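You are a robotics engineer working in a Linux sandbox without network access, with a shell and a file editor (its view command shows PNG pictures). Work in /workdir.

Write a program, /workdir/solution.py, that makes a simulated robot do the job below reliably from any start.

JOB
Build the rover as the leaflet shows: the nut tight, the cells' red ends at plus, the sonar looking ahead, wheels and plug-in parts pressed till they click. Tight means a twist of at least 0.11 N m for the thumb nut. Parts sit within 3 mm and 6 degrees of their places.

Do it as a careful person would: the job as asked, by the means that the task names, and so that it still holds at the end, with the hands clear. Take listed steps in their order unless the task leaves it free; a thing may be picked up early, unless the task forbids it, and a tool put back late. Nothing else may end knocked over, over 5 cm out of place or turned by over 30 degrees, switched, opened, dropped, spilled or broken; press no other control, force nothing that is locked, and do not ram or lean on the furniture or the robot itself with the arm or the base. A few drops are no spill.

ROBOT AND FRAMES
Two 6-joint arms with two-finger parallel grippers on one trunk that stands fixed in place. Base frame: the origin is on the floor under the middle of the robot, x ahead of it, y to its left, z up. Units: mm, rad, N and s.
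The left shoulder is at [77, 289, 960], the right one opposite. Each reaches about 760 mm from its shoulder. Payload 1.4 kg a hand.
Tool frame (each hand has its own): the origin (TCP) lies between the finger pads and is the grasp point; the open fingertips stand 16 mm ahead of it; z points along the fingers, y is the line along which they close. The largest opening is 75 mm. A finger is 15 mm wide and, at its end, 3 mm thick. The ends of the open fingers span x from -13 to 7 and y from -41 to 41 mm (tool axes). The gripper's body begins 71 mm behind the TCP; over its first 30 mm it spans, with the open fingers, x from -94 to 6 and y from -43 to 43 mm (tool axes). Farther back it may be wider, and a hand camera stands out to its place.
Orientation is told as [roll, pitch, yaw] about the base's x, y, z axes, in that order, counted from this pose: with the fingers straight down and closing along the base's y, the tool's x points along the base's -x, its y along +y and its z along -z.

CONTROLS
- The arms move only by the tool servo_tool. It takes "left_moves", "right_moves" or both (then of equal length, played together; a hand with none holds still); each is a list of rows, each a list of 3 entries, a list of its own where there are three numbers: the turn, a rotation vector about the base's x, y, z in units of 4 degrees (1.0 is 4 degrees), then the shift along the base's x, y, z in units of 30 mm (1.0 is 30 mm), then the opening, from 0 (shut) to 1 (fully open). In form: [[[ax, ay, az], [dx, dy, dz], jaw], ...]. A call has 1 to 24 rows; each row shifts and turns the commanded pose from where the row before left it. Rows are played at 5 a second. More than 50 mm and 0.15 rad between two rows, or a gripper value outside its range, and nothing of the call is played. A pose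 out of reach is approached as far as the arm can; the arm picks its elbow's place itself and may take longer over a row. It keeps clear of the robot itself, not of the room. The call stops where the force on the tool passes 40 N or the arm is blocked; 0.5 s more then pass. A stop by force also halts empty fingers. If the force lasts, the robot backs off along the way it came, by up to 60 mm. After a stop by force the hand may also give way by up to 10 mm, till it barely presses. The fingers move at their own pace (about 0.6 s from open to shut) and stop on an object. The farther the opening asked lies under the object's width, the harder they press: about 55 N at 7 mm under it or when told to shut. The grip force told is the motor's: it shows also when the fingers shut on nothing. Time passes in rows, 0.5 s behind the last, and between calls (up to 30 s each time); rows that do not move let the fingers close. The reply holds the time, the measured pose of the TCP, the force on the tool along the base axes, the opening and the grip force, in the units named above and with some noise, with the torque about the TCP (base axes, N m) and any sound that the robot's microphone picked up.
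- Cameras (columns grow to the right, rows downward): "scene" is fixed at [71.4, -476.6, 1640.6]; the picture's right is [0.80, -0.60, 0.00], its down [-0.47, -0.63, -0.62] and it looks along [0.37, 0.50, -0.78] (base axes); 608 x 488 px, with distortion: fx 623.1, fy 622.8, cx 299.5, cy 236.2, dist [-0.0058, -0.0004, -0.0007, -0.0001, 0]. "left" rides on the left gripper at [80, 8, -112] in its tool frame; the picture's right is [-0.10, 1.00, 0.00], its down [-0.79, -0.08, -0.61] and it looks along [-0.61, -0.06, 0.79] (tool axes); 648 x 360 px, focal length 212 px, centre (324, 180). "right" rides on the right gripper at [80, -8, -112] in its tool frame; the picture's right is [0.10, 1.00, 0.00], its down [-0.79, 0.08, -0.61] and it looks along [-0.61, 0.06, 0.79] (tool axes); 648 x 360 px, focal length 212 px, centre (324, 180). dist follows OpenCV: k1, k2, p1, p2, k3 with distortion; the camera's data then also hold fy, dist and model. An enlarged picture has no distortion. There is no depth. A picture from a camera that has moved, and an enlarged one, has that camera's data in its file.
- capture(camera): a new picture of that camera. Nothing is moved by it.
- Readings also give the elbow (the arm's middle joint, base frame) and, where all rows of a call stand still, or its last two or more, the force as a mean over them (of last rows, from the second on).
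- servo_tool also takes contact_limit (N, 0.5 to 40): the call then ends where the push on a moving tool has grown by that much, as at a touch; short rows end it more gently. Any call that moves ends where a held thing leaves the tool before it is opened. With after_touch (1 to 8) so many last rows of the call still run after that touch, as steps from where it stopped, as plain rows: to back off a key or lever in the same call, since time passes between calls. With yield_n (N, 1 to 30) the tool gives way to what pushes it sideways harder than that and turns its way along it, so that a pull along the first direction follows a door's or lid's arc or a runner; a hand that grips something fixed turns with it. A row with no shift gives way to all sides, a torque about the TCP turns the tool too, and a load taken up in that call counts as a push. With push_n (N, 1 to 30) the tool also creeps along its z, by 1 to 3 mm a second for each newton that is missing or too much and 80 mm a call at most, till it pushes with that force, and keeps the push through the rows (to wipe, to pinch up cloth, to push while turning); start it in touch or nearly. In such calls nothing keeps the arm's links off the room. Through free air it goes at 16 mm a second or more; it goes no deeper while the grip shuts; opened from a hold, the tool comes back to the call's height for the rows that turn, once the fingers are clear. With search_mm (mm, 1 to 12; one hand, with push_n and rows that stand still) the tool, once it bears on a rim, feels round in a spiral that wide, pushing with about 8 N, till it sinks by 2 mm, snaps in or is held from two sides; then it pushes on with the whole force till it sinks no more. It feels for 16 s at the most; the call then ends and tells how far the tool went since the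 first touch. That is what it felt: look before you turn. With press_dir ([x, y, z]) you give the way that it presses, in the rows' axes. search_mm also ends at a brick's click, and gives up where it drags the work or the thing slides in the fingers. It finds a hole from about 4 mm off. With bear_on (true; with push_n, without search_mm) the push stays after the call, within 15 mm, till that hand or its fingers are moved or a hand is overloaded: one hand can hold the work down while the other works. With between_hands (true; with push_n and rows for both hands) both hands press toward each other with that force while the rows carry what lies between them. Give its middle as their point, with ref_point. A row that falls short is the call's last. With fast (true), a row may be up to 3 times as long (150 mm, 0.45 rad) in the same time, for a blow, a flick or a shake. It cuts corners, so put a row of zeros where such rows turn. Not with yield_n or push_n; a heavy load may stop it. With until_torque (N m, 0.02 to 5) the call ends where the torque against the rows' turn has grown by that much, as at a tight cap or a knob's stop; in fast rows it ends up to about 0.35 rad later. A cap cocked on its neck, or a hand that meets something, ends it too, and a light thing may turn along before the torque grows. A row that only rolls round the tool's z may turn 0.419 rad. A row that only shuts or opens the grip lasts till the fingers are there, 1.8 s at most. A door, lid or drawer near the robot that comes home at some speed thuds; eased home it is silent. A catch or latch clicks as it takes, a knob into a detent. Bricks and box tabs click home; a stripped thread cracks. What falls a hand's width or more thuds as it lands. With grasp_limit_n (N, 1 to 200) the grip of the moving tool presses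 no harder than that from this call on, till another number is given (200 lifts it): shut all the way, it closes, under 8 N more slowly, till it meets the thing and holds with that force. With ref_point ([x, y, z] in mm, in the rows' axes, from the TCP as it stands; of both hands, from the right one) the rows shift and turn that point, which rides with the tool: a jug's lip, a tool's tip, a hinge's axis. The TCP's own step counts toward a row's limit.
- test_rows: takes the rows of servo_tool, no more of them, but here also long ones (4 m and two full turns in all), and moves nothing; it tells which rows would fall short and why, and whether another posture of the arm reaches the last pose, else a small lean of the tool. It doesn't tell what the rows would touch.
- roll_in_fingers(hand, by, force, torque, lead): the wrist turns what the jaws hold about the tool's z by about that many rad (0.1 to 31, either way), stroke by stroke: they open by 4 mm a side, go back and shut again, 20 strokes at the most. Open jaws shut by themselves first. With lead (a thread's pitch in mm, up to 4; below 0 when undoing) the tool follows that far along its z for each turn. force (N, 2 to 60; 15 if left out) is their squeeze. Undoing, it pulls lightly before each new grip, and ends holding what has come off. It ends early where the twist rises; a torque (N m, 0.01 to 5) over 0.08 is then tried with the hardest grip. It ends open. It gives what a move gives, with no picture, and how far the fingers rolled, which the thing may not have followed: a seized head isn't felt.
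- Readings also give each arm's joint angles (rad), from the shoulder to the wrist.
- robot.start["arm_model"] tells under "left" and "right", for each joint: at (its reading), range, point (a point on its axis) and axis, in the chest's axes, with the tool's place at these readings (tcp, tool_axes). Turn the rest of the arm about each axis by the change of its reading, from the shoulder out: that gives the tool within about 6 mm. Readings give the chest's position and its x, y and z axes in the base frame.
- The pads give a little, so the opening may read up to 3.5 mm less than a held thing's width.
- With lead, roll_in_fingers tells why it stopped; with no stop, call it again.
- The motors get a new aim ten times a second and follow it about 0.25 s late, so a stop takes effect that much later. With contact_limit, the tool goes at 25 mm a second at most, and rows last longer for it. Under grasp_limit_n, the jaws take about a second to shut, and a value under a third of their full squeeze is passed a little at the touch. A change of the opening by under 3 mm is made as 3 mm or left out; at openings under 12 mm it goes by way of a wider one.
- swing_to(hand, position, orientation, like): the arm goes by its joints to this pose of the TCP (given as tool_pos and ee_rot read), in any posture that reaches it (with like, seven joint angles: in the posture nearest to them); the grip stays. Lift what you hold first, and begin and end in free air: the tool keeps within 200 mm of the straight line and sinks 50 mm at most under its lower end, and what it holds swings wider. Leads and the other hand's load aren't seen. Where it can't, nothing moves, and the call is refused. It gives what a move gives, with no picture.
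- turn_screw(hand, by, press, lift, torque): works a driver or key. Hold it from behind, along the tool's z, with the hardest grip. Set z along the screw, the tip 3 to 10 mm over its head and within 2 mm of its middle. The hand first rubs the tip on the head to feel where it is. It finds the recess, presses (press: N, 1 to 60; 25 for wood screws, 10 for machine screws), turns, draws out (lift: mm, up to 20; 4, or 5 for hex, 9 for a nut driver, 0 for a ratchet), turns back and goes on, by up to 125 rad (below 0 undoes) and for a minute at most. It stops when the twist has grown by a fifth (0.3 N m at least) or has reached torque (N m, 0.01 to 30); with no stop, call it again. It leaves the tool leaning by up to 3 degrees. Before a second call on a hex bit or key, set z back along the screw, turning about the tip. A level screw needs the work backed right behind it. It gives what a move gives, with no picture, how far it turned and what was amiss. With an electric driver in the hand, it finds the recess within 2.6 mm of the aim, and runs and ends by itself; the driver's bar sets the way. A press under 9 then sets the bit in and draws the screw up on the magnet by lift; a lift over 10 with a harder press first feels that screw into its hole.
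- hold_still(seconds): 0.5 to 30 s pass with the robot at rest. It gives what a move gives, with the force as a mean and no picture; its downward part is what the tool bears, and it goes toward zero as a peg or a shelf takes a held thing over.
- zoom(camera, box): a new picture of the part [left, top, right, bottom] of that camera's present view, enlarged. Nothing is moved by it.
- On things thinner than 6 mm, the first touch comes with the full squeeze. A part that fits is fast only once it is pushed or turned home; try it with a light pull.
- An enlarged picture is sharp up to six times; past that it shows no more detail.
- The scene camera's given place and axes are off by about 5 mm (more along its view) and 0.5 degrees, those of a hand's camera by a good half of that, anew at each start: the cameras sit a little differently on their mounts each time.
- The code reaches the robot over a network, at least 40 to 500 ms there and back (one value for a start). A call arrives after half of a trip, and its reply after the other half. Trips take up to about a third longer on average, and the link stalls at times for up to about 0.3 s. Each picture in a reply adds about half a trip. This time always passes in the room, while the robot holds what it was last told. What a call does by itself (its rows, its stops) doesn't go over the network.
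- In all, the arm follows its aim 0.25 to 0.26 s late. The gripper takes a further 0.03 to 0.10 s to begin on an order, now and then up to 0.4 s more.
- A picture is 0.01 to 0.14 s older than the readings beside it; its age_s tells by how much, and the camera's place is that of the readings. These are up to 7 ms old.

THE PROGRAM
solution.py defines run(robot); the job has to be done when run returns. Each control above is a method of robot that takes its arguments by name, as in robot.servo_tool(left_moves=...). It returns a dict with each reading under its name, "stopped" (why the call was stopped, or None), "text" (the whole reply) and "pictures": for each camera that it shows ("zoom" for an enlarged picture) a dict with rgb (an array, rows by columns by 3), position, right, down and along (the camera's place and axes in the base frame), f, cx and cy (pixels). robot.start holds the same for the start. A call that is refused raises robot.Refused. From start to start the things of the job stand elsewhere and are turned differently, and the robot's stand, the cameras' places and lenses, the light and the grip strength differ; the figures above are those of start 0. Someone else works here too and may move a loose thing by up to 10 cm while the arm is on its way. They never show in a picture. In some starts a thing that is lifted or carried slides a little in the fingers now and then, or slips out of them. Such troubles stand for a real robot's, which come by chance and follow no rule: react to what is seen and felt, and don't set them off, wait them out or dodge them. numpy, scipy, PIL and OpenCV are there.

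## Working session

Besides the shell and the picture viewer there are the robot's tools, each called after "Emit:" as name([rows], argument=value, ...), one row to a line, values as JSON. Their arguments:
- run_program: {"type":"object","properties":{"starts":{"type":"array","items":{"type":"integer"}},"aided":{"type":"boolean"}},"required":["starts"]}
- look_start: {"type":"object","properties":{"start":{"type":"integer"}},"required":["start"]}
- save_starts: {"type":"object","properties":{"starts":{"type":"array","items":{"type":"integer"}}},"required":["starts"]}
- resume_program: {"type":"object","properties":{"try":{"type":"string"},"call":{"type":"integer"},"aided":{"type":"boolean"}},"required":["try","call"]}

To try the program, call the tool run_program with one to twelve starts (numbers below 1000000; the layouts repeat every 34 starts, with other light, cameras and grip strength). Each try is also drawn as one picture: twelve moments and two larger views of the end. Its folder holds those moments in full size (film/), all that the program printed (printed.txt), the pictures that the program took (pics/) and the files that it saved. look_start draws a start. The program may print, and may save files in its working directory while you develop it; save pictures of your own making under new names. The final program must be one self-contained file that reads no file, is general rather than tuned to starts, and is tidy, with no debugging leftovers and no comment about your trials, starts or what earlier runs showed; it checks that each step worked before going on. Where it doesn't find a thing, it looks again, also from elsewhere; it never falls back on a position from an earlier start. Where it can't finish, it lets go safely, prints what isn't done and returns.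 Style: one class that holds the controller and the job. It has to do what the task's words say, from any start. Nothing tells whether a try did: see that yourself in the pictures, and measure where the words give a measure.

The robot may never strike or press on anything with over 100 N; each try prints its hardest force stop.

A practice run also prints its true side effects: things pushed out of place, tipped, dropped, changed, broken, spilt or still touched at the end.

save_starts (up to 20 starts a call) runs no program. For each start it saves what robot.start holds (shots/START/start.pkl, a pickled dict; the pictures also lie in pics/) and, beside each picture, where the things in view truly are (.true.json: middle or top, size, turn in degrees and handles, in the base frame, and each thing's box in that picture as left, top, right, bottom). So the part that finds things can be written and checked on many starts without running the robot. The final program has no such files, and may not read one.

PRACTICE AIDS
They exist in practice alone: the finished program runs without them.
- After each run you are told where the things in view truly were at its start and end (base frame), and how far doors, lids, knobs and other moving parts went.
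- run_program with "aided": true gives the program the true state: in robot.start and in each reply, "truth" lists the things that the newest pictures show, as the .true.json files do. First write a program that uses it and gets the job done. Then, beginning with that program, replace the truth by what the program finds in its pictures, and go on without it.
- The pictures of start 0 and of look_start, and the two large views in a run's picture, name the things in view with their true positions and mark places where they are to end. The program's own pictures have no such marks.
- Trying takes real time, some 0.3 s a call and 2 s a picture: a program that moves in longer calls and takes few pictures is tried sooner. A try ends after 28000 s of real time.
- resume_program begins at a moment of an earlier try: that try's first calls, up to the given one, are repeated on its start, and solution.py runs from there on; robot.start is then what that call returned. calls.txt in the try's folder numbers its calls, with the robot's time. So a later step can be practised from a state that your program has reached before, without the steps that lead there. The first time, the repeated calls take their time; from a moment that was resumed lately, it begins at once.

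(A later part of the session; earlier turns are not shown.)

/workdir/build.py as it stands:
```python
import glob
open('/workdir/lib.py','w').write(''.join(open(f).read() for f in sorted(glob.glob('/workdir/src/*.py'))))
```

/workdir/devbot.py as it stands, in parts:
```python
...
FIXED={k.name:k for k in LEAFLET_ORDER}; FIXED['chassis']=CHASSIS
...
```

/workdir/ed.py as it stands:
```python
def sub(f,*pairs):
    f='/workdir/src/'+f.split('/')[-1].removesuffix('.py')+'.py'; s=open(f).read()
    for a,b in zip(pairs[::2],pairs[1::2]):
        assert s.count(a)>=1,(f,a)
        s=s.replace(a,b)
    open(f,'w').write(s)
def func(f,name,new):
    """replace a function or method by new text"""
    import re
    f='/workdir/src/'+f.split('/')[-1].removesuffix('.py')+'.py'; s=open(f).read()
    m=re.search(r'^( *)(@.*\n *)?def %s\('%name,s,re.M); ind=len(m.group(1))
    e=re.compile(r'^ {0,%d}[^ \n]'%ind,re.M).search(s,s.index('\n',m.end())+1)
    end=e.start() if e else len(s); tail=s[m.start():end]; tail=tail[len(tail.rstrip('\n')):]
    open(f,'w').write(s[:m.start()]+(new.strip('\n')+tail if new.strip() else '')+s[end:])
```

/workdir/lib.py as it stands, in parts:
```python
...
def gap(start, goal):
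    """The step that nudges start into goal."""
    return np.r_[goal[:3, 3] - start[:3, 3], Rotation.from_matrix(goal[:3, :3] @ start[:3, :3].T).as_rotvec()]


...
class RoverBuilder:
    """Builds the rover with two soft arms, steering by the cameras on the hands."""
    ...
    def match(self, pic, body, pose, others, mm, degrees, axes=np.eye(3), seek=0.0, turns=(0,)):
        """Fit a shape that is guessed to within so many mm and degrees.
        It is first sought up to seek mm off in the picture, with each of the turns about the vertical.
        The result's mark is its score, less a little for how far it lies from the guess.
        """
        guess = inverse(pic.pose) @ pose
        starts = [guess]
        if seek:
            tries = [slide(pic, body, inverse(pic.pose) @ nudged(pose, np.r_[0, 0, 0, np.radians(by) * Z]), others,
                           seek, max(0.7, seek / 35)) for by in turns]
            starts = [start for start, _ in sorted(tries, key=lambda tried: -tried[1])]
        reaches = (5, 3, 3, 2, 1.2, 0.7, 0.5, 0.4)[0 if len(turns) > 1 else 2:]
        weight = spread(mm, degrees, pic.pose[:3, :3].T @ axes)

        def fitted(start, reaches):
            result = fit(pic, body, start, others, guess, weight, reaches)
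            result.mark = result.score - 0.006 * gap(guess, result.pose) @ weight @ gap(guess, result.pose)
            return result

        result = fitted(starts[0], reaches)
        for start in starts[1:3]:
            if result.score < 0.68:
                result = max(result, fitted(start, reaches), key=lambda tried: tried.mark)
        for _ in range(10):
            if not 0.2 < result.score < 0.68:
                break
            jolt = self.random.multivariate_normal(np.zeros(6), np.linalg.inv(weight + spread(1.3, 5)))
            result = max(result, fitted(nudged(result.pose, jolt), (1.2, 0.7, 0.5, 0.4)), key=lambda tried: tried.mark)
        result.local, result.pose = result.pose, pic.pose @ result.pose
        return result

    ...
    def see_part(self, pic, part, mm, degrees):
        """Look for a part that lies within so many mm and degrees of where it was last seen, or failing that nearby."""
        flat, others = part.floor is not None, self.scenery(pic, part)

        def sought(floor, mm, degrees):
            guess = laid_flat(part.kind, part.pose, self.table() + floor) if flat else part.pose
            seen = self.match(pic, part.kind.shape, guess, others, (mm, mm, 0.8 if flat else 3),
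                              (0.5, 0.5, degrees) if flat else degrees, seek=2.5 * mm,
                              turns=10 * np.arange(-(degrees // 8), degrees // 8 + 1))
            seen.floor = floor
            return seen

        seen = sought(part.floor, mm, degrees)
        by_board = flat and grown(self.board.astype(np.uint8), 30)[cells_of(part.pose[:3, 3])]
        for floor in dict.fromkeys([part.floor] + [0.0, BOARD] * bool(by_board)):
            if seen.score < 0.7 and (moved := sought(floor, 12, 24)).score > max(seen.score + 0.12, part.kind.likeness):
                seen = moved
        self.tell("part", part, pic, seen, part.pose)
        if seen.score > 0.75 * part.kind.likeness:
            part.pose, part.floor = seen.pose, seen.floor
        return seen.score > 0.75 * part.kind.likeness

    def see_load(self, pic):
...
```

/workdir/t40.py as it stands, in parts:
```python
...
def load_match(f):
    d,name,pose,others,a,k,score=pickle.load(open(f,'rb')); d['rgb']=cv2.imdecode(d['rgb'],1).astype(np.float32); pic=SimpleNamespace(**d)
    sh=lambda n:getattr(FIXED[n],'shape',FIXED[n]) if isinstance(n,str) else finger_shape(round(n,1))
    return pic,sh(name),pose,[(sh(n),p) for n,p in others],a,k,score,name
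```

```bash
cd /workdir && ls runs/07[0126]_*/m*.pkl | wc -l && cat > t82.py <<'E'
from t40 import *
import sys,time
b=RoverBuilder.__new__(RoverBuilder); b.random=np.random.default_rng(0)
fs=sorted(glob.glob('runs/07[0126]_*/m*_see_part.pkl')+glob.glob('runs/07[0126]_*/m*_see_seated.pkl'))[int(sys.argv[1])::2]
n=0;t0=time.time()
for f in fs:
    try: pic,body,pose,others,a,k,score,name=load_match(f)
    except Exception as e: continue
    if score>0.42 or 'seek' not in k: continue
    n+=1; k0={**k,'seek':0,'turns':(0,)}
    r=b.match(pic,body,pose,others,*a,**k0)
    if r.score>score+0.1: print(f[5:],name,'%.2f -> %.2f'%(score,r.score),'like',getattr(FIXED[name],'likeness',0),k['seek'],gap(pose,r.pose)[:3].round(1))
print(n,time.time()-t0)
E
(OMP_NUM_THREADS=1 python3 t82.py 0 > tmp/a.out &  OMP_NUM_THREADS=1 python3 t82.py 1 > tmp/b.out; wait); cat tmp/a.out tmp/b.out | sort
```

```text
473
070_start12/m3314.8_see_part.pkl sonar 0.12 -> 0.44 like 0.43 30.0 [ 1.7 -1.3  0.2]
070_start12/m3322.1_see_part.pkl sonar 0.19 -> 0.51 like 0.43 30.0 [-0.2 -0.2 -0.8]
070_start12/m3403.6_see_part.pkl sonar 0.31 -> 0.49 like 0.43 30.0 [ 2.2 -1.9 -0.1]
070_start12/m3413.2_see_part.pkl sonar 0.34 -> 0.67 like 0.43 30.0 [-0.3 -1.1 -0.2]
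070_start26/m2172.1_see_part.pkl sonar 0.32 -> 0.52 like 0.43 30.0 [-1.6 -1.1 -0. ]
070_start37/m1991.2_see_part.pkl sonar 0.37 -> 0.57 like 0.43 30.0 [0.1 3.9 0.2]
070_start37/m2000.2_see_part.pkl sonar 0.35 -> 0.50 like 0.43 30.0 [-1.5 -0.7 -0.3]
070_start37/m2008.3_see_part.pkl sonar 0.27 -> 0.45 like 0.43 30.0 [-0.9  0.4 -0.9]
070_start55/m1277.0_see_seated.pkl wheel 0.12 -> 0.26 like 0.5 7 [-0.1  1.9 -0. ]
070_start55/m2142.0_see_part.pkl sonar 0.27 -> 0.38 like 0.43 30.0 [-0.1 -0.9 -0.3]
071_start27/m1988.6_see_part.pkl sonar 0.31 -> 0.46 like 0.43 30.0 [ 1.8  2.9 -0.1]
071_start27/m1994.9_see_part.pkl sonar 0.19 -> 0.43 like 0.43 30.0 [-0.6 -0.2 -0.1]
071_start32/m2202.1_see_part.pkl sonar 0.26 -> 0.43 like 0.43 30.0 [-0.9 -0.2  0.8]
071_start33/m2677.4_see_part.pkl sonar 0.27 -> 0.47 like 0.43 30.0 [-3.4 -0.  -1.3]
071_start33/m2683.9_see_part.pkl sonar 0.38 -> 0.51 like 0.43 30.0 [ 0.8 -0.5 -0.8]
071_start34/m2269.3_see_part.pkl sonar 0.20 -> 0.46 like 0.43 30.0 [-0.1  2.4  0.2]
071_start35/m1881.7_see_part.pkl sonar 0.23 -> 0.37 like 0.43 30.0 [ 2.  -0.5 -0.3]
071_start36/m2377.2_see_part.pkl wheel 0.01 -> 0.20 like 0.5 30.0 [ 1.2 -0.4 -0. ]
071_start63/m1714.6_see_part.pkl sonar 0.19 -> 0.39 like 0.43 30.0 [ 2.9 -1.8 -0. ]
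072_start70/m2281.5_see_part.pkl sonar 0.15 -> 0.46 like 0.43 30.0 [ 0.8 -1.8 -0.2]
072_start70/m2326.8_see_part.pkl sonar 0.39 -> 0.54 like 0.43 30.0 [-1.   0.6 -0.6]
072_start71/m2157.1_see_part.pkl sonar 0.23 -> 0.51 like 0.43 30.0 [ 0.3 -0.3 -0.3]
072_start71/m2173.9_see_part.pkl sonar 0.14 -> 0.47 like 0.43 30.0 [ 0.   0.8 -0.2]
072_start72/m2143.6_see_part.pkl sonar 0.29 -> 0.48 like 0.43 30.0 [ 0.9  1.6 -0.3]
072_start74/m2314.4_see_part.pkl sonar 0.23 -> 0.41 like 0.43 30.0 [ 0.  -1.7 -0.6]
072_start74/m2319.6_see_part.pkl sonar 0.33 -> 0.44 like 0.43 30.0 [-2.2  2.1  0.2]
072_start74/m2326.0_see_part.pkl sonar 0.12 -> 0.43 like 0.43 30.0 [-0.3 -0.4 -1.1]
072_start81/m2658.9_see_part.pkl sonar 0.26 -> 0.51 like 0.43 30.0 [ 2.3  0.1 -0.3]
072_start99/m2410.2_see_part.pkl sonar 0.24 -> 0.40 like 0.43 30.0 [-0.9 -1.1 -1.8]
076_start120/m1915.5_see_part.pkl sonar 0.16 -> 0.35 like 0.43 30.0 [ 0.6  0.5 -0. ]
076_start120/m1919.8_see_part.pkl sonar 0.16 -> 0.41 like 0.43 30.0 [ 0.3 -0.6 -0. ]
076_start123/m2096.6_see_part.pkl sonar 0.30 -> 0.62 like 0.43 30.0 [ 0.1  0.1 -0.2]
076_start124/m1962.2_see_part.pkl sonar 0.15 -> 0.41 like 0.43 30.0 [ 0.4 -0.4  0.1]
076_start125/m2584.4_see_part.pkl sonar 0.14 -> 0.34 like 0.43 30.0 [ 2.1 -0.8 -1.1]
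076_start125/m2616.1_see_part.pkl sonar 0.16 -> 0.33 like 0.43 30.0 [ 4.2  0.3 -1.1]
076_start125/m2648.9_see_part.pkl sonar 0.13 -> 0.41 like 0.43 30.0 [ 1.4  0.  -0.7]
67 12.2655189037323
78 15.981133699417114
```

```bash
cd /workdir && cat > /tmp/e.py <<'E'
from ed import *
sub('g_see','''            starts = [start for start, _ in sorted(tries, key=lambda tried: -tried[1])]
''','''            starts = [start for start, _ in sorted(tries, key=lambda tried: -tried[1])[:3]] + starts
''','''        for start in starts[1:3]:
            if result.score < 0.68:
                result = max(result, fitted(start, reaches), key=lambda tried: tried.mark)
''','''        for start in starts[1:]:
            if result.score < 0.68:
                result = max(result, fitted(start, reaches[-6:] if start is guess else reaches),
                             key=lambda tried: tried.mark)
''')
E
PYTHONPATH=. python3 /tmp/e.py && python3 build.py && python3 chk.py; cat > t83.py <<'E'
from t40 import *
b=RoverBuilder.__new__(RoverBuilder); b.random=np.random.default_rng(0)
for f in sorted(glob.glob('runs/076_start125/m2[56]*_see_part.pkl')+glob.glob('runs/076_start121/m*_see_part.pkl')):
    pic,body,pose,others,a,k,score,name=load_match(f)
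    out=[]
    for mm,deg in ((4,8),(12,24)):
        r=b.match(pic,body,pose,others,(mm,mm,.8),(.5,.5,deg),seek=2.5*mm,turns=10*np.arange(-(deg//8),deg//8+1)); out.append('%.2f %s'%(r.score,gap(pose,r.pose)[:3].round(1)))
    print(f[5:],name,'%.2f'%score,out)
E
OMP_NUM_THREADS=1 python3 t83.py
```

```text
unused tell args
never used RoverBuilder
never used __init__
never used build
076_start121/m0588.0_see_part.pkl motor clamp 0.35 ['0.35 [-1.4  2.7  0.8]', '0.35 [-1.5  2.7  0.8]']
076_start121/m0614.9_see_part.pkl motor clamp 0.30 ['0.30 [ 2.6 -0.3  0.6]', '0.30 [ 2.7 -0.3  0.5]']
076_start121/m0648.8_see_part.pkl motor clamp 0.46 ['0.46 [-2.1  2.   1. ]', '0.46 [-2.2  2.   1.1]']
076_start121/m0655.7_see_part.pkl motor clamp 0.44 ['0.47 [ 1.3  0.3 -0.3]', '0.47 [ 1.3  0.3 -0.3]']
076_start121/m1937.7_see_part.pkl line sensor 0.00 ['0.03 [3.4 0.1 0. ]', '0.04 [0.5 1.4 0. ]']
076_start121/m2297.0_see_part.pkl tail lamp 0.40 ['0.32 [-0.9  2.9  0. ]', '0.30 [-1.2  4.3 -0.3]']
076_start121/m2433.0_see_part.pkl sonar 0.44 ['0.44 [-1.8 -1.9 -0.8]', '0.44 [-1.7 -2.  -0.8]']
076_start121/m2479.7_see_part.pkl sonar 0.52 ['0.53 [4.2 4.2 1.6]', '0.52 [5.8 8.5 0.1]']
076_start125/m2577.6_see_part.pkl sonar 0.37 ['0.38 [-6.1  0.9 -1.3]', '0.37 [-6.3  1.  -1.2]']
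076_start125/m2584.4_see_part.pkl sonar 0.14 ['0.31 [ 1.  -0.7 -1. ]', '0.31 [ 1.1 -0.7 -1. ]']
076_start125/m2609.7_see_part.pkl sonar 0.39 ['0.39 [ 2.2 -0.8 -0.8]', '0.39 [ 2.4 -0.8 -0.8]']
076_start125/m2616.1_see_part.pkl sonar 0.16 ['0.30 [ 2.4  0.5 -0.7]', '0.36 [ 4.7  0.5 -1.2]']
076_start125/m2642.4_see_part.pkl sonar 0.39 ['0.39 [ 0.1 -2.4 -1.1]', '0.40 [ 0.1 -2.5 -1. ]']
076_start125/m2648.9_see_part.pkl sonar 0.13 ['0.41 [ 1.3  0.  -0.7]', '0.41 [ 1.4  0.1 -0.7]']
076_start125/m2657.2_see_part.pkl sonar 0.40 ['0.40 [ 0.2  0.6 -1.1]', '0.39 [ 0.2  0.6 -1.1]']
076_start125/m2687.1_see_part.pkl sonar 0.36 ['0.36 [ 0.2  0.5 -0.3]', '0.36 [ 0.2  0.5 -0.3]']
076_start125/m2694.1_see_part.pkl sonar 0.51 ['0.52 [-0.6 -0.4 -0.6]', '0.52 [-0.6 -0.4 -0.6]']
```

```bash
cd /workdir && cat > /tmp/e.py <<'E'
from ed import *
sub('i_handle','''        if seen.score > 0.75 * part.kind.likeness:
            part.pose, part.floor = seen.pose, seen.floor
        return seen.score > 0.75 * part.kind.likeness
''','''        if found := seen.score > (0.75 - 0.05 * min(3, self.tries)) * part.kind.likeness:
            part.pose, part.floor = seen.pose, seen.floor
        return found
''')
E
PYTHONPATH=. python3 /tmp/e.py && python3 build.py && python3 chk.py; OMP_NUM_THREADS=1 timeout 550 python3 mock.py 16 | tail -8
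```

```text
unused tell args
never used RoverBuilder
never used __init__
never used build
501 step press the tail lamp home
Setback (press the tail lamp home): the tail lamp needs a harder push.
520 step bring the chassis within reach
520 station [ 350. -160.] -150.0 []
531 step press the tail lamp home
548 step mount the sonar
test_rows bear bear
The rover is built.
```

Emit:
run_program(starts=[118,126,127,128,129,130,131,132,133,134,135,136])

```text
start 118: the program ran to its end; ended at 1789 s after 1119 calls; force stops 0; side effects: none; picture: runs/077_start118/film.png
truly, at the start (base frame, mm): rover chassis middle [364.0, -132.0, 766.0], turned -80.0 degrees; gear motor middle [237.0, -1.0, 750.0], turned -93.0 degrees; gear motor middle [362.0, -313.0, 750.0], turned -87.0 degrees; motor clamp middle [286.0, 83.0, 746.0], turned 98.0 degrees; rover wheel middle [481.0, 173.0, 768.0], turned 167.0 degrees; round cell middle [431.0, 143.0, 755.0], turned -103.0 degrees; line sensor middle [425.0, -234.0, 747.0], turned -99.0 degrees; rover wheel middle [463.0, 95.0, 768.0], turned 167.0 degrees; round cell middle [392.0, 152.0, 755.0], turned -103.0 degrees; line sensor middle [325.0, -371.0, 747.0], turned -3.0 degrees; thumb nut middle [492.0, -12.0, 747.0], turned 155.0 degrees; rover controller middle [395.0, 9.0, 748.0], turned -58.0 degrees; radio module middle [376.0, -395.0, 748.0], turned 128.0 degrees; sonar module middle [277.0, -327.0, 750.0], turned 4.0 degrees; tail lamp middle [518.0, -449.0, 748.0], turned -78.0 degrees; small propeller middle [307.0, 495.0, 746.0], turned -89.0 degrees
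truly, at the end (base frame, mm): rover chassis middle [352.0, -144.0, 766.0], turned -90.0 degrees; gear motor middle [421.0, -108.0, 762.0], turned -85.0 degrees; gear motor middle [421.0, -180.0, 762.0], turned -90.0 degrees; motor clamp middle [421.0, -144.0, 774.0], turned 90.0 degrees; rover wheel middle [421.0, -204.0, 762.0], turned -180.0 degrees; round cell middle [371.0, -144.0, 761.0], turned -90.0 degrees; line sensor middle [245.0, -107.0, 765.0], turned -90.0 degrees; rover wheel middle [421.0, -84.0, 762.0], turned 0.0 degrees; round cell middle [329.0, -144.0, 761.0], turned -89.0 degrees; line sensor middle [245.0, -181.0, 765.0], turned -90.0 degrees; thumb nut middle [421.0, -144.0, 788.0], turned -136.0 degrees; rover controller middle [286.0, -124.0, 760.0], turned -90.0 degrees; radio module middle [286.0, -175.0, 760.0], turned -90.0 degrees; sonar module middle [241.0, -144.0, 766.0], turned -90.0 degrees; tail lamp middle [462.0, -144.0, 770.0], turned -94.0 degrees; small propeller middle [255.0, 495.0, 746.0], turned -86.0 degrees
Setback (mount the gear motor): the gear motor is not where it was.
The rover is built.

start 126: the program ran to its end; ended at 2134 s after 1325 calls; force stops 0; side effects: none; picture: runs/077_start126/film.png
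truly, at the start (base frame, mm): rover chassis middle [447.0, 131.0, 766.0], turned -98.0 degrees; gear motor middle [362.0, 288.0, 750.0], turned -71.0 degrees; gear motor middle [365.0, -103.0, 750.0], turned -85.0 degrees; motor clamp middle [363.0, 387.0, 746.0], turned -128.0 degrees; rover wheel middle [596.0, 381.0, 768.0], turned -178.0 degrees; round cell middle [555.0, 340.0, 755.0], turned -88.0 degrees; line sensor middle [420.0, -101.0, 747.0], turned 76.0 degrees; rover wheel middle [598.0, 301.0, 768.0], turned -178.0 degrees; round cell middle [515.0, 339.0, 755.0], turned -88.0 degrees; line sensor middle [381.0, -1.0, 747.0], turned 83.0 degrees; thumb nut middle [554.0, 231.0, 747.0], turned 64.0 degrees; rover controller middle [537.0, -90.0, 748.0], turned -48.0 degrees; radio module middle [427.0, 12.0, 748.0], turned -162.0 degrees; sonar module middle [482.0, -13.0, 750.0], turned -130.0 degrees; tail lamp middle [335.0, -239.0, 748.0], turned -66.0 degrees; small propeller middle [355.0, 695.0, 746.0], turned -86.0 degrees
truly, at the end (base frame, mm): rover chassis middle [409.0, 173.0, 766.0], turned -84.0 degrees; gear motor middle [474.0, 215.0, 762.0], turned -85.0 degrees; gear motor middle [482.0, 144.0, 762.0], turned -85.0 degrees; motor clamp middle [477.0, 180.0, 774.0], turned 96.0 degrees; rover wheel middle [472.0, 239.0, 762.0], turned 5.0 degrees; round cell middle [428.0, 175.0, 761.0], turned -84.0 degrees; line sensor middle [299.0, 199.0, 765.0], turned 6.0 degrees; rover wheel middle [484.0, 120.0, 762.0], turned -174.0 degrees; round cell middle [386.0, 170.0, 761.0], turned -85.0 degrees; line sensor middle [307.0, 125.0, 765.0], turned 6.0 degrees; thumb nut middle [478.0, 180.0, 788.0], turned -26.0 degrees; rover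 controller middle [342.0, 186.0, 760.0], turned -85.0 degrees; radio module middle [347.0, 135.0, 760.0], turned -84.0 degrees; sonar module middle [299.0, 162.0, 766.0], turned -85.0 degrees; tail lamp middle [519.0, 184.0, 770.0], turned -37.0 degrees; small propeller middle [355.0, 695.0, 746.0], turned -86.0 degrees
The rover is built.

start 127: the program ran to its end; ended at 2281 s after 1344 calls; force stops 0; side effects: none; picture: runs/077_start127/film.png
truly, at the start (base frame, mm): rover chassis middle [434.0, 59.0, 766.0], turned -91.0 degrees; gear motor middle [355.0, 204.0, 750.0], turned -67.0 degrees; gear motor middle [460.0, -50.0, 750.0], turned -90.0 degrees; motor clamp middle [419.0, 265.0, 746.0], turned 126.0 degrees; rover wheel middle [595.0, 318.0, 768.0], turned -178.0 degrees; round cell middle [554.0, 277.0, 755.0], turned -88.0 degrees; line sensor middle [434.0, -140.0, 747.0], turned -77.0 degrees; rover wheel middle [597.0, 238.0, 768.0], turned -178.0 degrees; round cell middle [514.0, 276.0, 755.0], turned -88.0 degrees; line sensor middle [608.0, -16.0, 747.0], turned 94.0 degrees; thumb nut middle [531.0, 152.0, 747.0], turned -67.0 degrees; rover controller middle [584.0, -179.0, 748.0], turned -147.0 degrees; radio module middle [636.0, -299.0, 748.0], turned -13.0 degrees; sonar module middle [490.0, -128.0, 750.0], turned 139.0 degrees; tail lamp middle [372.0, -128.0, 748.0], turned -150.0 degrees; small propeller middle [355.0, 645.0, 746.0], turned -86.0 degrees
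truly, at the end (base frame, mm): rover chassis middle [408.0, -148.0, 766.0], turned -86.0 degrees; gear motor middle [474.0, -108.0, 762.0], turned -86.0 degrees; gear motor middle [479.0, -179.0, 762.0], turned -88.0 degrees; motor clamp middle [477.0, -144.0, 774.0], turned -86.0 degrees; rover wheel middle [481.0, -203.0, 762.0], turned 4.0 degrees; round cell middle [427.0, -147.0, 761.0], turned -86.0 degrees; line sensor middle [299.0, -119.0, 765.0], turned 4.0 degrees; rover wheel middle [473.0, -84.0, 762.0], turned 4.0 degrees; round cell middle [385.0, -150.0, 761.0], turned -86.0 degrees; line sensor middle [304.0, -193.0, 765.0], turned 4.0 degrees; thumb nut middle [477.0, -143.0, 788.0], turned -180.0 degrees; rover controller middle [341.0, -133.0, 760.0], turned 94.0 degrees; radio module middle [344.0, -184.0, 760.0], turned 94.0 degrees; sonar module middle [297.0, -156.0, 766.0], turned -87.0 degrees; tail lamp middle [518.0, -141.0, 770.0], turned -97.0 degrees; small propeller middle [355.0, 645.0, 746.0], turned -86.0 degrees
Setback (bring the chassis within reach): the line sensor is not where it was.
The rover is built.

start 128: the program ran to its end; ended at 2390 s after 1316 calls; force stops 0; side effects: none; picture: runs/077_start128/film.png
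truly, at the start (base frame, mm): rover chassis middle [458.0, -83.0, 766.0], turned 109.0 degrees; gear motor middle [311.0, 108.0, 750.0], turned -126.0 degrees; gear motor middle [323.0, -219.0, 750.0], turned -95.0 degrees; motor clamp middle [474.0, 382.0, 746.0], turned -2.0 degrees; rover wheel middle [472.0, 180.0, 768.0], turned -168.0 degrees; round cell middle [440.0, 132.0, 755.0], turned -78.0 degrees; line sensor middle [276.0, -63.0, 747.0], turned 108.0 degrees; rover wheel middle [489.0, 102.0, 768.0], turned -168.0 degrees; round cell middle [401.0, 123.0, 755.0], turned -78.0 degrees; line sensor middle [407.0, -288.0, 747.0], turned 57.0 degrees; thumb nut middle [569.0, 45.0, 747.0], turned -1.0 degrees; rover controller middle [288.0, -288.0, 748.0], turned -89.0 degrees; radio module middle [314.0, -347.0, 748.0], turned 126.0 degrees; sonar module middle [547.0, -428.0, 750.0], turned 53.0 degrees; tail lamp middle [284.0, -127.0, 748.0], turned -123.0 degrees; small propeller middle [305.0, 545.0, 746.0], turned -86.0 degrees
truly, at the end (base frame, mm): rover chassis middle [357.0, -179.0, 766.0], turned 80.0 degrees; gear motor middle [294.0, -132.0, 762.0], turned -100.0 degrees; gear motor middle [282.0, -203.0, 762.0], turned -140.0 degrees; motor clamp middle [289.0, -167.0, 774.0], turned -100.0 degrees; rover wheel middle [278.0, -226.0, 762.0], turned 170.0 degrees; round cell middle [337.0, -176.0, 761.0], turned 80.0 degrees; line sensor middle [455.0, -234.0, 765.0], turned 80.0 degrees; rover wheel middle [299.0, -109.0, 762.0], turned -10.0 degrees; round cell middle [379.0, -183.0, 762.0], turned 80.0 degrees; line sensor middle [468.0, -161.0, 765.0], turned -10.0 degrees; thumb nut middle [288.0, -168.0, 788.0], turned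 -84.0 degrees; rover controller middle [418.0, -210.0, 760.0], turned -100.0 degrees; radio module middle [426.0, -160.0, 760.0], turned 80.0 degrees; sonar module middle [465.0, -198.0, 766.0], turned 80.0 degrees; tail lamp middle [248.0, -160.0, 770.0], turned 2.0 degrees; small propeller middle [305.0, 545.0, 746.0], turned -86.0 degrees
The rover is built.

start 129: the program ran to its end; ended at 2330 s after 1319 calls; force stops 1, the hardest at 40 N; side effects: none; picture: runs/077_start129/film.png
truly, at the start (base frame, mm): rover chassis middle [403.0, -76.0, 766.0], turned -88.0 degrees; gear motor middle [444.0, 35.0, 750.0], turned -101.0 degrees; gear motor middle [333.0, -275.0, 750.0], turned -113.0 degrees; motor clamp middle [321.0, 296.0, 746.0], turned -170.0 degrees; rover wheel middle [496.0, 276.0, 768.0], turned -152.0 degrees; round cell middle [478.0, 221.0, 755.0], turned -62.0 degrees; line sensor middle [522.0, -303.0, 747.0], turned 69.0 degrees; rover wheel middle [533.0, 205.0, 768.0], turned -152.0 degrees; round cell middle [442.0, 202.0, 755.0], turned -62.0 degrees; line sensor middle [378.0, -212.0, 747.0], turned -59.0 degrees; thumb nut middle [569.0, -29.0, 747.0], turned 46.0 degrees; rover controller middle [527.0, 91.0, 748.0], turned 160.0 degrees; radio module middle [347.0, -401.0, 748.0], turned 145.0 degrees; sonar module middle [517.0, -172.0, 750.0], turned -29.0 degrees; tail lamp middle [432.0, -312.0, 748.0], turned -101.0 degrees; small propeller middle [305.0, 545.0, 746.0], turned -86.0 degrees
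truly, at the end (base frame, mm): rover chassis middle [389.0, -125.0, 766.0], turned -89.0 degrees; gear motor middle [458.0, -88.0, 762.0], turned -82.0 degrees; gear motor middle [459.0, -160.0, 762.0], turned -90.0 degrees; motor clamp middle [458.0, -124.0, 774.0], turned 91.0 degrees; rover wheel middle [459.0, -184.0, 762.0], turned -179.0 degrees; round cell middle [409.0, -124.0, 761.0], turned -89.0 degrees; line sensor middle [283.0, -164.0, 765.0], turned 1.0 degrees; rover wheel middle [458.0, -64.0, 762.0], turned 1.0 degrees; round cell middle [367.0, -125.0, 761.0], turned -89.0 degrees; line sensor middle [282.0, -90.0, 765.0], turned 1.0 degrees; thumb nut middle [459.0, -123.0, 788.0], turned 108.0 degrees; rover controller middle [323.0, -106.0, 760.0], turned 91.0 degrees; radio module middle [324.0, -157.0, 760.0], turned 91.0 degrees; sonar module middle [279.0, -127.0, 766.0], turned -89.0 degrees; tail lamp middle [499.0, -123.0, 770.0], turned -148.0 degrees; small propeller middle [305.0, 545.0, 746.0], turned -86.0 degrees
Setback (mount the cell): stopped in row 7 (right hand): the held thing left the tool; the commanded pose is now the measured one.
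Setback (mount the cell): the cell slipped out of the fingers.
Setback (mount the cell): the cell cannot be taken as it was seen to lie.
Setback (mount the cell): the cell has been moved.
Setback (mount the cell): stopped in row 13 (left hand): the held thing left the tool; the commanded pose is now the measured one.
Setback (bring the chassis within reach): the cell slipped out of the fingers.
Setback (mount the sonar): stopped in row 24 (right hand): the held thing left the tool; the commanded pose is now the measured one.
Setback (mount the sonar): the sonar slipped out of the fingers.
Setback (mount the sonar): the sonar is not where it was.
Setback (mount the sonar): stopped in row 1 (right hand): the force on the tool passed its limit at 40 N (the readings are from after the stop); the commanded pose is now the measured one.
The rover is built.

start 130: the program ran to its end; ended at 1929 s after 1219 calls; force stops 0; side effects: none; picture: runs/077_start130/film.png
truly, at the start (base frame, mm): rover chassis middle [403.0, -137.0, 766.0], turned -75.0 degrees; gear motor middle [388.0, 46.0, 750.0], turned -52.0 degrees; gear motor middle [331.0, -262.0, 750.0], turned -68.0 degrees; motor clamp middle [468.0, 32.0, 746.0], turned -100.0 degrees; rover wheel middle [491.0, 220.0, 768.0], turned 179.0 degrees; round cell middle [448.0, 180.0, 755.0], turned -91.0 degrees; line sensor middle [488.0, -353.0, 747.0], turned 45.0 degrees; rover wheel middle [490.0, 140.0, 768.0], turned 179.0 degrees; round cell middle [408.0, 181.0, 755.0], turned -91.0 degrees; line sensor middle [528.0, -297.0, 747.0], turned -93.0 degrees; thumb nut middle [531.0, -9.0, 747.0], turned 154.0 degrees; rover controller middle [360.0, -397.0, 748.0], turned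 -80.0 degrees; radio module middle [413.0, -388.0, 748.0], turned 27.0 degrees; sonar module middle [453.0, -277.0, 750.0], turned -31.0 degrees; tail lamp middle [510.0, -418.0, 748.0], turned -31.0 degrees; small propeller middle [305.0, 495.0, 746.0], turned -86.0 degrees
truly, at the end (base frame, mm): rover chassis middle [368.0, -154.0, 766.0], turned -90.0 degrees; gear motor middle [437.0, -190.0, 762.0], turned -49.0 degrees; gear motor middle [438.0, -119.0, 762.0], turned 89.0 degrees; motor clamp middle [438.0, -155.0, 774.0], turned -91.0 degrees; rover wheel middle [438.0, -95.0, 762.0], turned 0.0 degrees; round cell middle [387.0, -154.0, 761.0], turned -90.0 degrees; line sensor middle [261.0, -117.0, 765.0], turned 0.0 degrees; rover wheel middle [437.0, -214.0, 762.0], turned 180.0 degrees; round cell middle [345.0, -154.0, 761.0], turned -90.0 degrees; line sensor middle [261.0, -191.0, 765.0], turned -1.0 degrees; thumb nut middle [437.0, -154.0, 788.0], turned 175.0 degrees; rover controller middle [302.0, -134.0, 760.0], turned 90.0 degrees; radio module middle [302.0, -185.0, 760.0], turned 90.0 degrees; sonar module middle [257.0, -154.0, 766.0], turned -90.0 degrees; tail lamp middle [478.0, -155.0, 770.0], turned -31.0 degrees; small propeller middle [305.0, 495.0, 746.0], turned -86.0 degrees
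Setback (find the parts): the arm did not get where it was sent.
Setback (mount the tail lamp): the tail lamp has been moved.
The rover is built.

start 131: the program ran to its end; ended at 2504 s after 1498 calls; force stops 0; side effects: none; picture: runs/077_start131/film.png
truly, at the start (base frame, mm): rover chassis middle [369.0, -121.0, 766.0], turned -95.0 degrees; gear motor middle [461.0, -12.0, 750.0], turned -109.0 degrees; gear motor middle [340.0, -223.0, 750.0], turned -90.0 degrees; motor clamp middle [380.0, 4.0, 746.0], turned -31.0 degrees; rover wheel middle [481.0, 266.0, 768.0], turned 173.0 degrees; round cell middle [434.0, 231.0, 755.0], turned -97.0 degrees; line sensor middle [282.0, -214.0, 747.0], turned 103.0 degrees; rover wheel middle [471.0, 186.0, 768.0], turned 173.0 degrees; round cell middle [395.0, 236.0, 755.0], turned -97.0 degrees; line sensor middle [518.0, -251.0, 747.0], turned 126.0 degrees; thumb nut middle [516.0, 11.0, 747.0], turned 153.0 degrees; rover controller middle [559.0, -186.0, 748.0], turned -67.0 degrees; radio module middle [541.0, -48.0, 748.0], turned -16.0 degrees; sonar module middle [409.0, -408.0, 750.0], turned -117.0 degrees; tail lamp middle [396.0, -240.0, 748.0], turned 167.0 degrees; wheel rest middle [441.0, 230.0, 747.0], turned -97.0 degrees
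truly, at the end (base frame, mm): rover chassis middle [363.0, -166.0, 766.0], turned -120.0 degrees; gear motor middle [405.0, -232.0, 762.0], turned 60.0 degrees; gear motor middle [441.0, -170.0, 762.0], turned 42.0 degrees; motor clamp middle [423.0, -201.0, 774.0], turned 59.0 degrees; rover wheel middle [393.0, -252.0, 762.0], turned 150.0 degrees; round cell middle [380.0, -175.0, 761.0], turned -120.0 degrees; line sensor middle [253.0, -144.0, 765.0], turned 59.0 degrees; rover wheel middle [453.0, -149.0, 762.0], turned -30.0 degrees; round cell middle [344.0, -154.0, 761.0], turned -119.0 degrees; line sensor middle [290.0, -80.0, 765.0], turned 60.0 degrees; thumb nut middle [423.0, -201.0, 788.0], turned 51.0 degrees; rover controller middle [317.0, -115.0, 760.0], turned -120.0 degrees; radio module middle [291.0, -159.0, 760.0], turned 60.0 degrees; sonar module middle [268.0, -110.0, 766.0], turned -120.0 degrees; tail lamp middle [459.0, -221.0, 770.0], turned 3.0 degrees; small propeller middle [305.0, 545.0, 746.0], turned -86.0 degrees
Setback (press the line sensor home): the line sensor needs a harder push.
Setback (press the line sensor home): the line sensor does not go home.
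Setback (press the line sensor home): the line sensor needs a harder push.
Setback (press the line sensor home): the line sensor does not go home.
Setback (bring the chassis within reach): the chassis is not where it was.
The rover is built.

start 132: the program ran to its end; ended at 2403 s after 1267 calls; force stops 0; side effects: none; picture: runs/077_start132/film.png
truly, at the start (base frame, mm): rover chassis middle [455.0, -149.0, 766.0], turned 88.0 degrees; gear motor middle [429.0, 56.0, 750.0], turned -85.0 degrees; gear motor middle [437.0, -268.0, 750.0], turned -50.0 degrees; motor clamp middle [534.0, -16.0, 746.0], turned -171.0 degrees; rover wheel middle [588.0, 175.0, 768.0], turned 175.0 degrees; round cell middle [543.0, 138.0, 755.0], turned -95.0 degrees; line sensor middle [382.0, -55.0, 747.0], turned 9.0 degrees; rover wheel middle [582.0, 95.0, 768.0], turned 175.0 degrees; round cell middle [503.0, 141.0, 755.0], turned -95.0 degrees; line sensor middle [467.0, -435.0, 747.0], turned -100.0 degrees; thumb nut middle [609.0, -82.0, 747.0], turned 12.0 degrees; rover controller middle [348.0, -392.0, 748.0], turned 96.0 degrees; radio module middle [434.0, -58.0, 748.0], turned -98.0 degrees; sonar module middle [343.0, -307.0, 750.0], turned 21.0 degrees; tail lamp middle [611.0, -373.0, 748.0], turned 119.0 degrees; small propeller middle [355.0, 495.0, 746.0], turned -86.0 degrees
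truly, at the end (base frame, mm): rover chassis middle [402.0, -177.0, 766.0], turned 46.0 degrees; gear motor middle [376.0, -104.0, 762.0], turned -135.0 degrees; gear motor middle [327.0, -155.0, 762.0], turned -112.0 degrees; motor clamp middle [352.0, -129.0, 774.0], turned -134.0 degrees; rover wheel middle [393.0, -86.0, 762.0], turned -44.0 degrees; round cell middle [418.0, -193.0, 761.0], turned 46.0 degrees; line sensor middle [504.0, -224.0, 765.0], turned -134.0 degrees; rover wheel middle [311.0, -172.0, 762.0], turned 136.0 degrees; round cell middle [388.0, -164.0, 761.0], turned 47.0 degrees; line sensor middle [453.0, -277.0, 765.0], turned 136.0 degrees; thumb nut middle [352.0, -129.0, 788.0], turned -38.0 degrees; rover controller middle [435.0, -237.0, 760.0], turned -134.0 degrees; radio module middle [470.0, -200.0, 760.0], turned -134.0 degrees; sonar module middle [482.0, -254.0, 766.0], turned 46.0 degrees; tail lamp middle [322.0, -101.0, 770.0], turned -73.0 degrees; small propeller middle [355.0, 495.0, 746.0], turned -86.0 degrees
Setback (mount the sonar): the sonar is not where it was.
Setback (mount the sonar): the sonar was missed by the fingers.
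The rover is built.

start 133: the program ran to its end; ended at 2236 s after 1350 calls; force stops 0; side effects: none; picture: runs/077_start133/film.png
truly, at the start (base frame, mm): rover chassis middle [448.0, -33.0, 766.0], turned 176.0 degrees; gear motor middle [346.0, 169.0, 750.0], turned -110.0 degrees; gear motor middle [319.0, -160.0, 750.0], turned -90.0 degrees; motor clamp middle [429.0, 379.0, 746.0], turned -89.0 degrees; rover wheel middle [518.0, 289.0, 768.0], turned 178.0 degrees; round cell middle [475.0, 251.0, 755.0], turned -92.0 degrees; line sensor middle [569.0, 126.0, 747.0], turned -11.0 degrees; rover wheel middle [515.0, 209.0, 768.0], turned 178.0 degrees; round cell middle [435.0, 252.0, 755.0], turned -92.0 degrees; line sensor middle [306.0, 40.0, 747.0], turned -34.0 degrees; thumb nut middle [550.0, -45.0, 747.0], turned 28.0 degrees; rover controller middle [313.0, -309.0, 748.0], turned -169.0 degrees; radio module middle [308.0, -31.0, 748.0], turned -114.0 degrees; sonar module middle [421.0, -211.0, 750.0], turned -124.0 degrees; tail lamp middle [519.0, -212.0, 748.0], turned -56.0 degrees; wheel rest middle [481.0, 250.0, 747.0], turned -92.0 degrees
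truly, at the end (base frame, mm): rover chassis middle [370.0, -84.0, 766.0], turned -88.0 degrees; gear motor middle [438.0, -46.0, 762.0], turned -77.0 degrees; gear motor middle [441.0, -118.0, 762.0], turned -89.0 degrees; motor clamp middle [439.0, -82.0, 774.0], turned 92.0 degrees; rover wheel middle [442.0, -142.0, 762.0], turned -177.0 degrees; round cell middle [390.0, -83.0, 761.0], turned -88.0 degrees; line sensor middle [262.0, -51.0, 765.0], turned 3.0 degrees; rover wheel middle [437.0, -22.0, 762.0], turned 2.0 degrees; round cell middle [348.0, -85.0, 761.0], turned -87.0 degrees; line sensor middle [265.0, -125.0, 765.0], turned 92.0 degrees; thumb nut middle [440.0, -82.0, 788.0], turned 32.0 degrees; rover controller middle [304.0, -67.0, 760.0], turned -87.0 degrees; radio module middle [306.0, -118.0, 760.0], turned -87.0 degrees; sonar module middle [260.0, -89.0, 766.0], turned -88.0 degrees; tail lamp middle [481.0, -80.0, 770.0], turned -27.0 degrees; small propeller middle [305.0, 645.0, 746.0], turned -86.0 degrees
The rover is built.

start 134: the program ran to its end; ended at 2403 s after 1298 calls; force stops 0; side effects: none; picture: runs/077_start134/film.png
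truly, at the start (base frame, mm): rover chassis middle [453.0, -16.0, 766.0], turned -92.0 degrees; gear motor middle [353.0, 156.0, 750.0], turned -93.0 degrees; gear motor middle [294.0, -163.0, 750.0], turned -59.0 degrees; motor clamp middle [595.0, 349.0, 746.0], turned -119.0 degrees; rover wheel middle [498.0, 179.0, 768.0], turned 171.0 degrees; round cell middle [450.0, 146.0, 755.0], turned -99.0 degrees; line sensor middle [299.0, -71.0, 747.0], turned 84.0 degrees; rover wheel middle [485.0, 100.0, 768.0], turned 171.0 degrees; round cell middle [410.0, 153.0, 755.0], turned -99.0 degrees; line sensor middle [362.0, -209.0, 747.0], turned -144.0 degrees; thumb nut middle [569.0, 153.0, 747.0], turned -63.0 degrees; rover controller middle [522.0, -123.0, 748.0], turned 132.0 degrees; radio module middle [329.0, -301.0, 748.0], turned 148.0 degrees; sonar module middle [369.0, -146.0, 750.0], turned 98.0 degrees; tail lamp middle [459.0, -247.0, 748.0], turned 46.0 degrees; wheel rest middle [456.0, 145.0, 747.0], turned -99.0 degrees
truly, at the end (base frame, mm): rover chassis middle [386.0, -101.0, 766.0], turned -90.0 degrees; gear motor middle [456.0, -66.0, 762.0], turned -101.0 degrees; gear motor middle [456.0, -137.0, 762.0], turned -90.0 degrees; motor clamp middle [455.0, -101.0, 774.0], turned 90.0 degrees; rover wheel middle [456.0, -42.0, 762.0], turned 0.0 degrees; round cell middle [406.0, -101.0, 761.0], turned -89.0 degrees; line sensor middle [280.0, -139.0, 765.0], turned 90.0 degrees; rover wheel middle [456.0, -161.0, 762.0], turned -179.0 degrees; round cell middle [364.0, -102.0, 761.0], turned -89.0 degrees; line sensor middle [280.0, -65.0, 765.0], turned 1.0 degrees; thumb nut middle [456.0, -101.0, 788.0], turned -1.0 degrees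; rover controller middle [321.0, -82.0, 760.0], turned -90.0 degrees; radio module middle [321.0, -133.0, 760.0], turned 90.0 degrees; sonar module middle [276.0, -102.0, 766.0], turned -90.0 degrees; tail lamp middle [497.0, -101.0, 770.0], turned -19.0 degrees; small propeller middle [305.0, 595.0, 746.0], turned -86.0 degrees
Setback (bring the chassis within reach): the tail lamp has been moved.
Setback (bring the chassis within reach): the tail lamp has been moved.
Setback (bring the chassis within reach): the tail lamp is not where it was.
The rover is built.

start 135: the program ran to its end; ended at 2569 s after 1376 calls; force stops 0; side effects: none; picture: runs/077_start135/film.png
truly, at the start (base frame, mm): rover chassis middle [488.0, -32.0, 766.0], turned -104.0 degrees; gear motor middle [445.0, 99.0, 750.0], turned -55.0 degrees; gear motor middle [363.0, -162.0, 750.0], turned -74.0 degrees; motor clamp middle [413.0, 294.0, 746.0], turned 100.0 degrees; rover wheel middle [600.0, 276.0, 768.0], turned 176.0 degrees; round cell middle [555.0, 239.0, 755.0], turned -94.0 degrees; line sensor middle [489.0, -190.0, 747.0], turned -77.0 degrees; rover wheel middle [594.0, 196.0, 768.0], turned 176.0 degrees; round cell middle [515.0, 242.0, 755.0], turned -94.0 degrees; line sensor middle [664.0, -324.0, 747.0], turned -126.0 degrees; thumb nut middle [604.0, 98.0, 747.0], turned 121.0 degrees; rover controller middle [444.0, -413.0, 748.0], turned 116.0 degrees; radio module middle [399.0, -276.0, 748.0], turned 32.0 degrees; sonar module middle [520.0, -403.0, 750.0], turned 12.0 degrees; tail lamp middle [666.0, -264.0, 748.0], turned -56.0 degrees; small propeller middle [355.0, 595.0, 746.0], turned -86.0 degrees
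truly, at the end (base frame, mm): rover chassis middle [402.0, -178.0, 766.0], turned -89.0 degrees; gear motor middle [471.0, -140.0, 762.0], turned -88.0 degrees; gear motor middle [473.0, -212.0, 762.0], turned -103.0 degrees; motor clamp middle [472.0, -176.0, 774.0], turned -89.0 degrees; rover wheel middle [471.0, -116.0, 762.0], turned 1.0 degrees; round cell middle [422.0, -177.0, 761.0], turned -89.0 degrees; line sensor middle [295.0, -143.0, 765.0], turned 1.0 degrees; rover wheel middle [473.0, -236.0, 762.0], turned -179.0 degrees; round cell middle [380.0, -178.0, 761.0], turned -89.0 degrees; line sensor middle [296.0, -217.0, 765.0], turned 1.0 degrees; thumb nut middle [472.0, -176.0, 788.0], turned 64.0 degrees; rover controller middle [336.0, -159.0, 760.0], turned -89.0 degrees; radio module middle [337.0, -210.0, 760.0], turned 91.0 degrees; sonar module middle [292.0, -180.0, 766.0], turned -89.0 degrees; tail lamp middle [513.0, -175.0, 770.0], turned -134.0 degrees; small propeller middle [355.0, 595.0, 746.0], turned -86.0 degrees
The rover is built.

start 136: the program ran to its end; ended at 2639 s after 1501 calls; force stops 0; side effects: none; picture: runs/077_start136/film.png
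truly, at the start (base frame, mm): rover chassis middle [507.0, 52.0, 766.0], turned -86.0 degrees; gear motor middle [324.0, 139.0, 750.0], turned -94.0 degrees; gear motor middle [442.0, -109.0, 750.0], turned -83.0 degrees; motor clamp middle [496.0, 405.0, 746.0], turned 164.0 degrees; rover wheel middle [604.0, 314.0, 768.0], turned 172.0 degrees; round cell middle [556.0, 280.0, 755.0], turned -98.0 degrees; line sensor middle [515.0, -271.0, 747.0], turned 39.0 degrees; rover wheel middle [592.0, 235.0, 768.0], turned 172.0 degrees; round cell middle [517.0, 286.0, 755.0], turned -98.0 degrees; line sensor middle [657.0, -219.0, 747.0], turned -36.0 degrees; thumb nut middle [552.0, 157.0, 747.0], turned 19.0 degrees; rover controller middle [457.0, -218.0, 748.0], turned -76.0 degrees; radio module middle [442.0, -38.0, 748.0], turned 40.0 degrees; sonar module middle [510.0, -75.0, 750.0], turned 175.0 degrees; tail lamp middle [593.0, -98.0, 748.0], turned -86.0 degrees; small propeller middle [355.0, 645.0, 746.0], turned -86.0 degrees
truly, at the end (base frame, mm): rover chassis middle [412.0, -163.0, 766.0], turned -89.0 degrees; gear motor middle [481.0, -125.0, 762.0], turned -88.0 degrees; gear motor middle [482.0, -197.0, 762.0], turned -110.0 degrees; motor clamp middle [481.0, -161.0, 774.0], turned -88.0 degrees; rover wheel middle [480.0, -101.0, 762.0], turned 1.0 degrees; round cell middle [432.0, -162.0, 761.0], turned -89.0 degrees; line sensor middle [305.0, -128.0, 765.0], turned 91.0 degrees; rover wheel middle [483.0, -221.0, 762.0], turned -179.0 degrees; round cell middle [390.0, -163.0, 761.0], turned -89.0 degrees; line sensor middle [307.0, -202.0, 765.0], turned -179.0 degrees; thumb nut middle [482.0, -161.0, 788.0], turned -77.0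 degrees; rover controller middle [346.0, -144.0, 760.0], turned -89.0 degrees; radio module middle [347.0, -195.0, 760.0], turned 91.0 degrees; sonar module middle [302.0, -165.0, 766.0], turned -89.0 degrees; tail lamp middle [523.0, -160.0, 770.0], turned 115.0 degrees; small propeller middle [355.0, 645.0, 746.0], turned -86.0 degrees
Setback (mount the cell): stopped in row 5 (left hand): the held thing left the tool; the commanded pose is now the measured one.
Setback (mount the cell): the cell slipped out of the fingers.
The rover is built.
```

```bash
cd /workdir; for r in runs/077_*; do echo $r $(for w in snap pop thud crack; do grep -h ' heard ' $r/log.txt | grep -o $w | wc -l; done); done; grep -v ' trim ' runs/077_start131/log.txt | grep -v -E ' (load|miss|part|clue|force|grip|twist) ' | awk '{ t=($1=="CK")?$3:$1; if (t+0>1550) print }' | cut -c1-150 | awk '/ bear /{ if (p) {last=$0; next}; p=1; print; next} {if (last) print last; last=""; p=0; print}' | head -120
```

```text
runs/077_start118 10 0 0 0
runs/077_start126 10 0 0 0
runs/077_start127 10 0 0 0
runs/077_start128 10 0 0 0
runs/077_start129 10 0 0 0
runs/077_start130 10 0 0 0
runs/077_start131 10 0 0 0
runs/077_start132 10 0 0 0
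runs/077_start133 10 0 0 0
runs/077_start134 10 0 0 0
runs/077_start135 10 0 0 0
runs/077_start136 10 0 0 0
1553.0 bear 41 41 [35]
1556.7 inspect line sensor 0.85 299 [-0.1  0.1  0.5 -0.2 -0.  -0.3] loose [-0.6 -0.1 -0.4] d 204
1556.7 setback the line sensor does not go home
1556.7 recover
CK 958 1562 bring the chassis within reach
1562.1 station [ 370. -110.] -90.0 ['line sensor']
1599.9 slid 0.8 [ -0.   -0.1   1.5 -12.2  -7.1   0.5] (np.float64(0.88), np.float64(0.21))
CK 1000 1636 mount the line sensor
1640.3 ends [129.7   0. ]
1640.3 plan line sensor right SEAT [0. 0.] 14.0
1685.6 bear 13 13 [11]
1701.9 bear 33 33 [26]
1705.0 heard snap
1705.0 bear 34 34 [26]
1705.0 SWAY 34
CK 1048 1710 mount the line sensor
1717.7 ends [58.4  0. ]
1717.7 plan line sensor right [341.  71.] [0. 0.] 26.0
1754.7 plan line sensor left [331.  27.] [48. 42.] 14.0
1812.0 plan line sensor left SEAT [6. 6.] 14.0
1854.6 bear 13 13 [12]
1879.0 bear 34 30 [27]
1884.2 inspect line sensor 0.54 266 [-0.7 -1.2 -0.9  3.4 -2.9  1. ] loose [-2.2 -1.   2.1] d 175
CK 1152 1884 press the line sensor home
1889.8 inspect line sensor 0.64 294 [-0.1  0.1  1.5  0.4 -0.3 -0. ] loose [-0.1  0.1  1.5] d 227
1915.5 bear 13 13 [12]
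1944.8 bear 38 30 [28]
1948.6 inspect line sensor 0.82 292 [ 0.1 -0.1  0.4 -0.1  0.3  0.3] loose [-0.4 -0.3 -0.6] d 205
1948.6 setback the line sensor needs a harder push
1948.6 recover
CK 1182 1954 bring the chassis within reach
1954.3 station [ 370. -110.] -90.00000000000001 []
CK 1194 1970 press the line sensor home
1974.6 inspect line sensor 0.84 283 [ 0.   0.1  0.8 -0.2  0.1  0. ] loose [-0.3  0.1  0.4] d 190
1989.4 bear 13 13 [12]
2022.0 bear 41 19 [20]
2025.7 inspect line sensor 0.73 285 [-0.1 -0.1  1.1  0.3 -0.7 -0. ] loose [-0.4 -0.1  0.3] d 204
2025.7 setback the line sensor does not go home
2025.7 recover
CK 1220 2032 bring the chassis within reach
2031.6 station [ 370. -110.] -90.00000000000001 ['line sensor']
2092.7 setback the chassis is not where it was
2092.7 recover
CK 1277 2125 bring the chassis within reach
2125.3 station [ 370. -160.] -120.00000000000007 []
CK 1290 2148 mount the line sensor
2152.3 ends [128.4   0. ]
2152.3 plan line sensor right SEAT [0. 0.] 14.0
2187.5 bear 13 13 [12]
2193.8 bear 21 21 [17]
2197.0 heard snap
2197.0 bear 25 25 [21]
2197.0 SWAY 25
CK 1324 2202 mount the tail lamp
2202.1 plan tail lamp right [389.  39.] [0. 0.] 15.6
2238.5 plan tail lamp left [359.   5.] [48. 42.] 15.6
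2282.9 plan tail lamp right SEAT [0. 0.] 15.6
2343.5 bear 9 9 [8]
2353.0 bear 21 21 [17]
2356.2 heard snap
2356.2 bear 25 25 [20]
2356.2 SWAY 25
CK 1417 2361 mount the sonar
2367.0 ends [-47.1  19.9]
2367.0 plan sonar right [ 321. -405.] [51. 39.] 36.0
2419.7 ends [-19.8 -95.1]
2419.7 plan sonar right SEAT [12. 12.] 36.0
2481.9 bear 13 13 [12]
2488.4 bear 21 21 [19]
2491.6 heard snap
2491.6 bear 25 25 [19]
2491.6 SWAY 25
```

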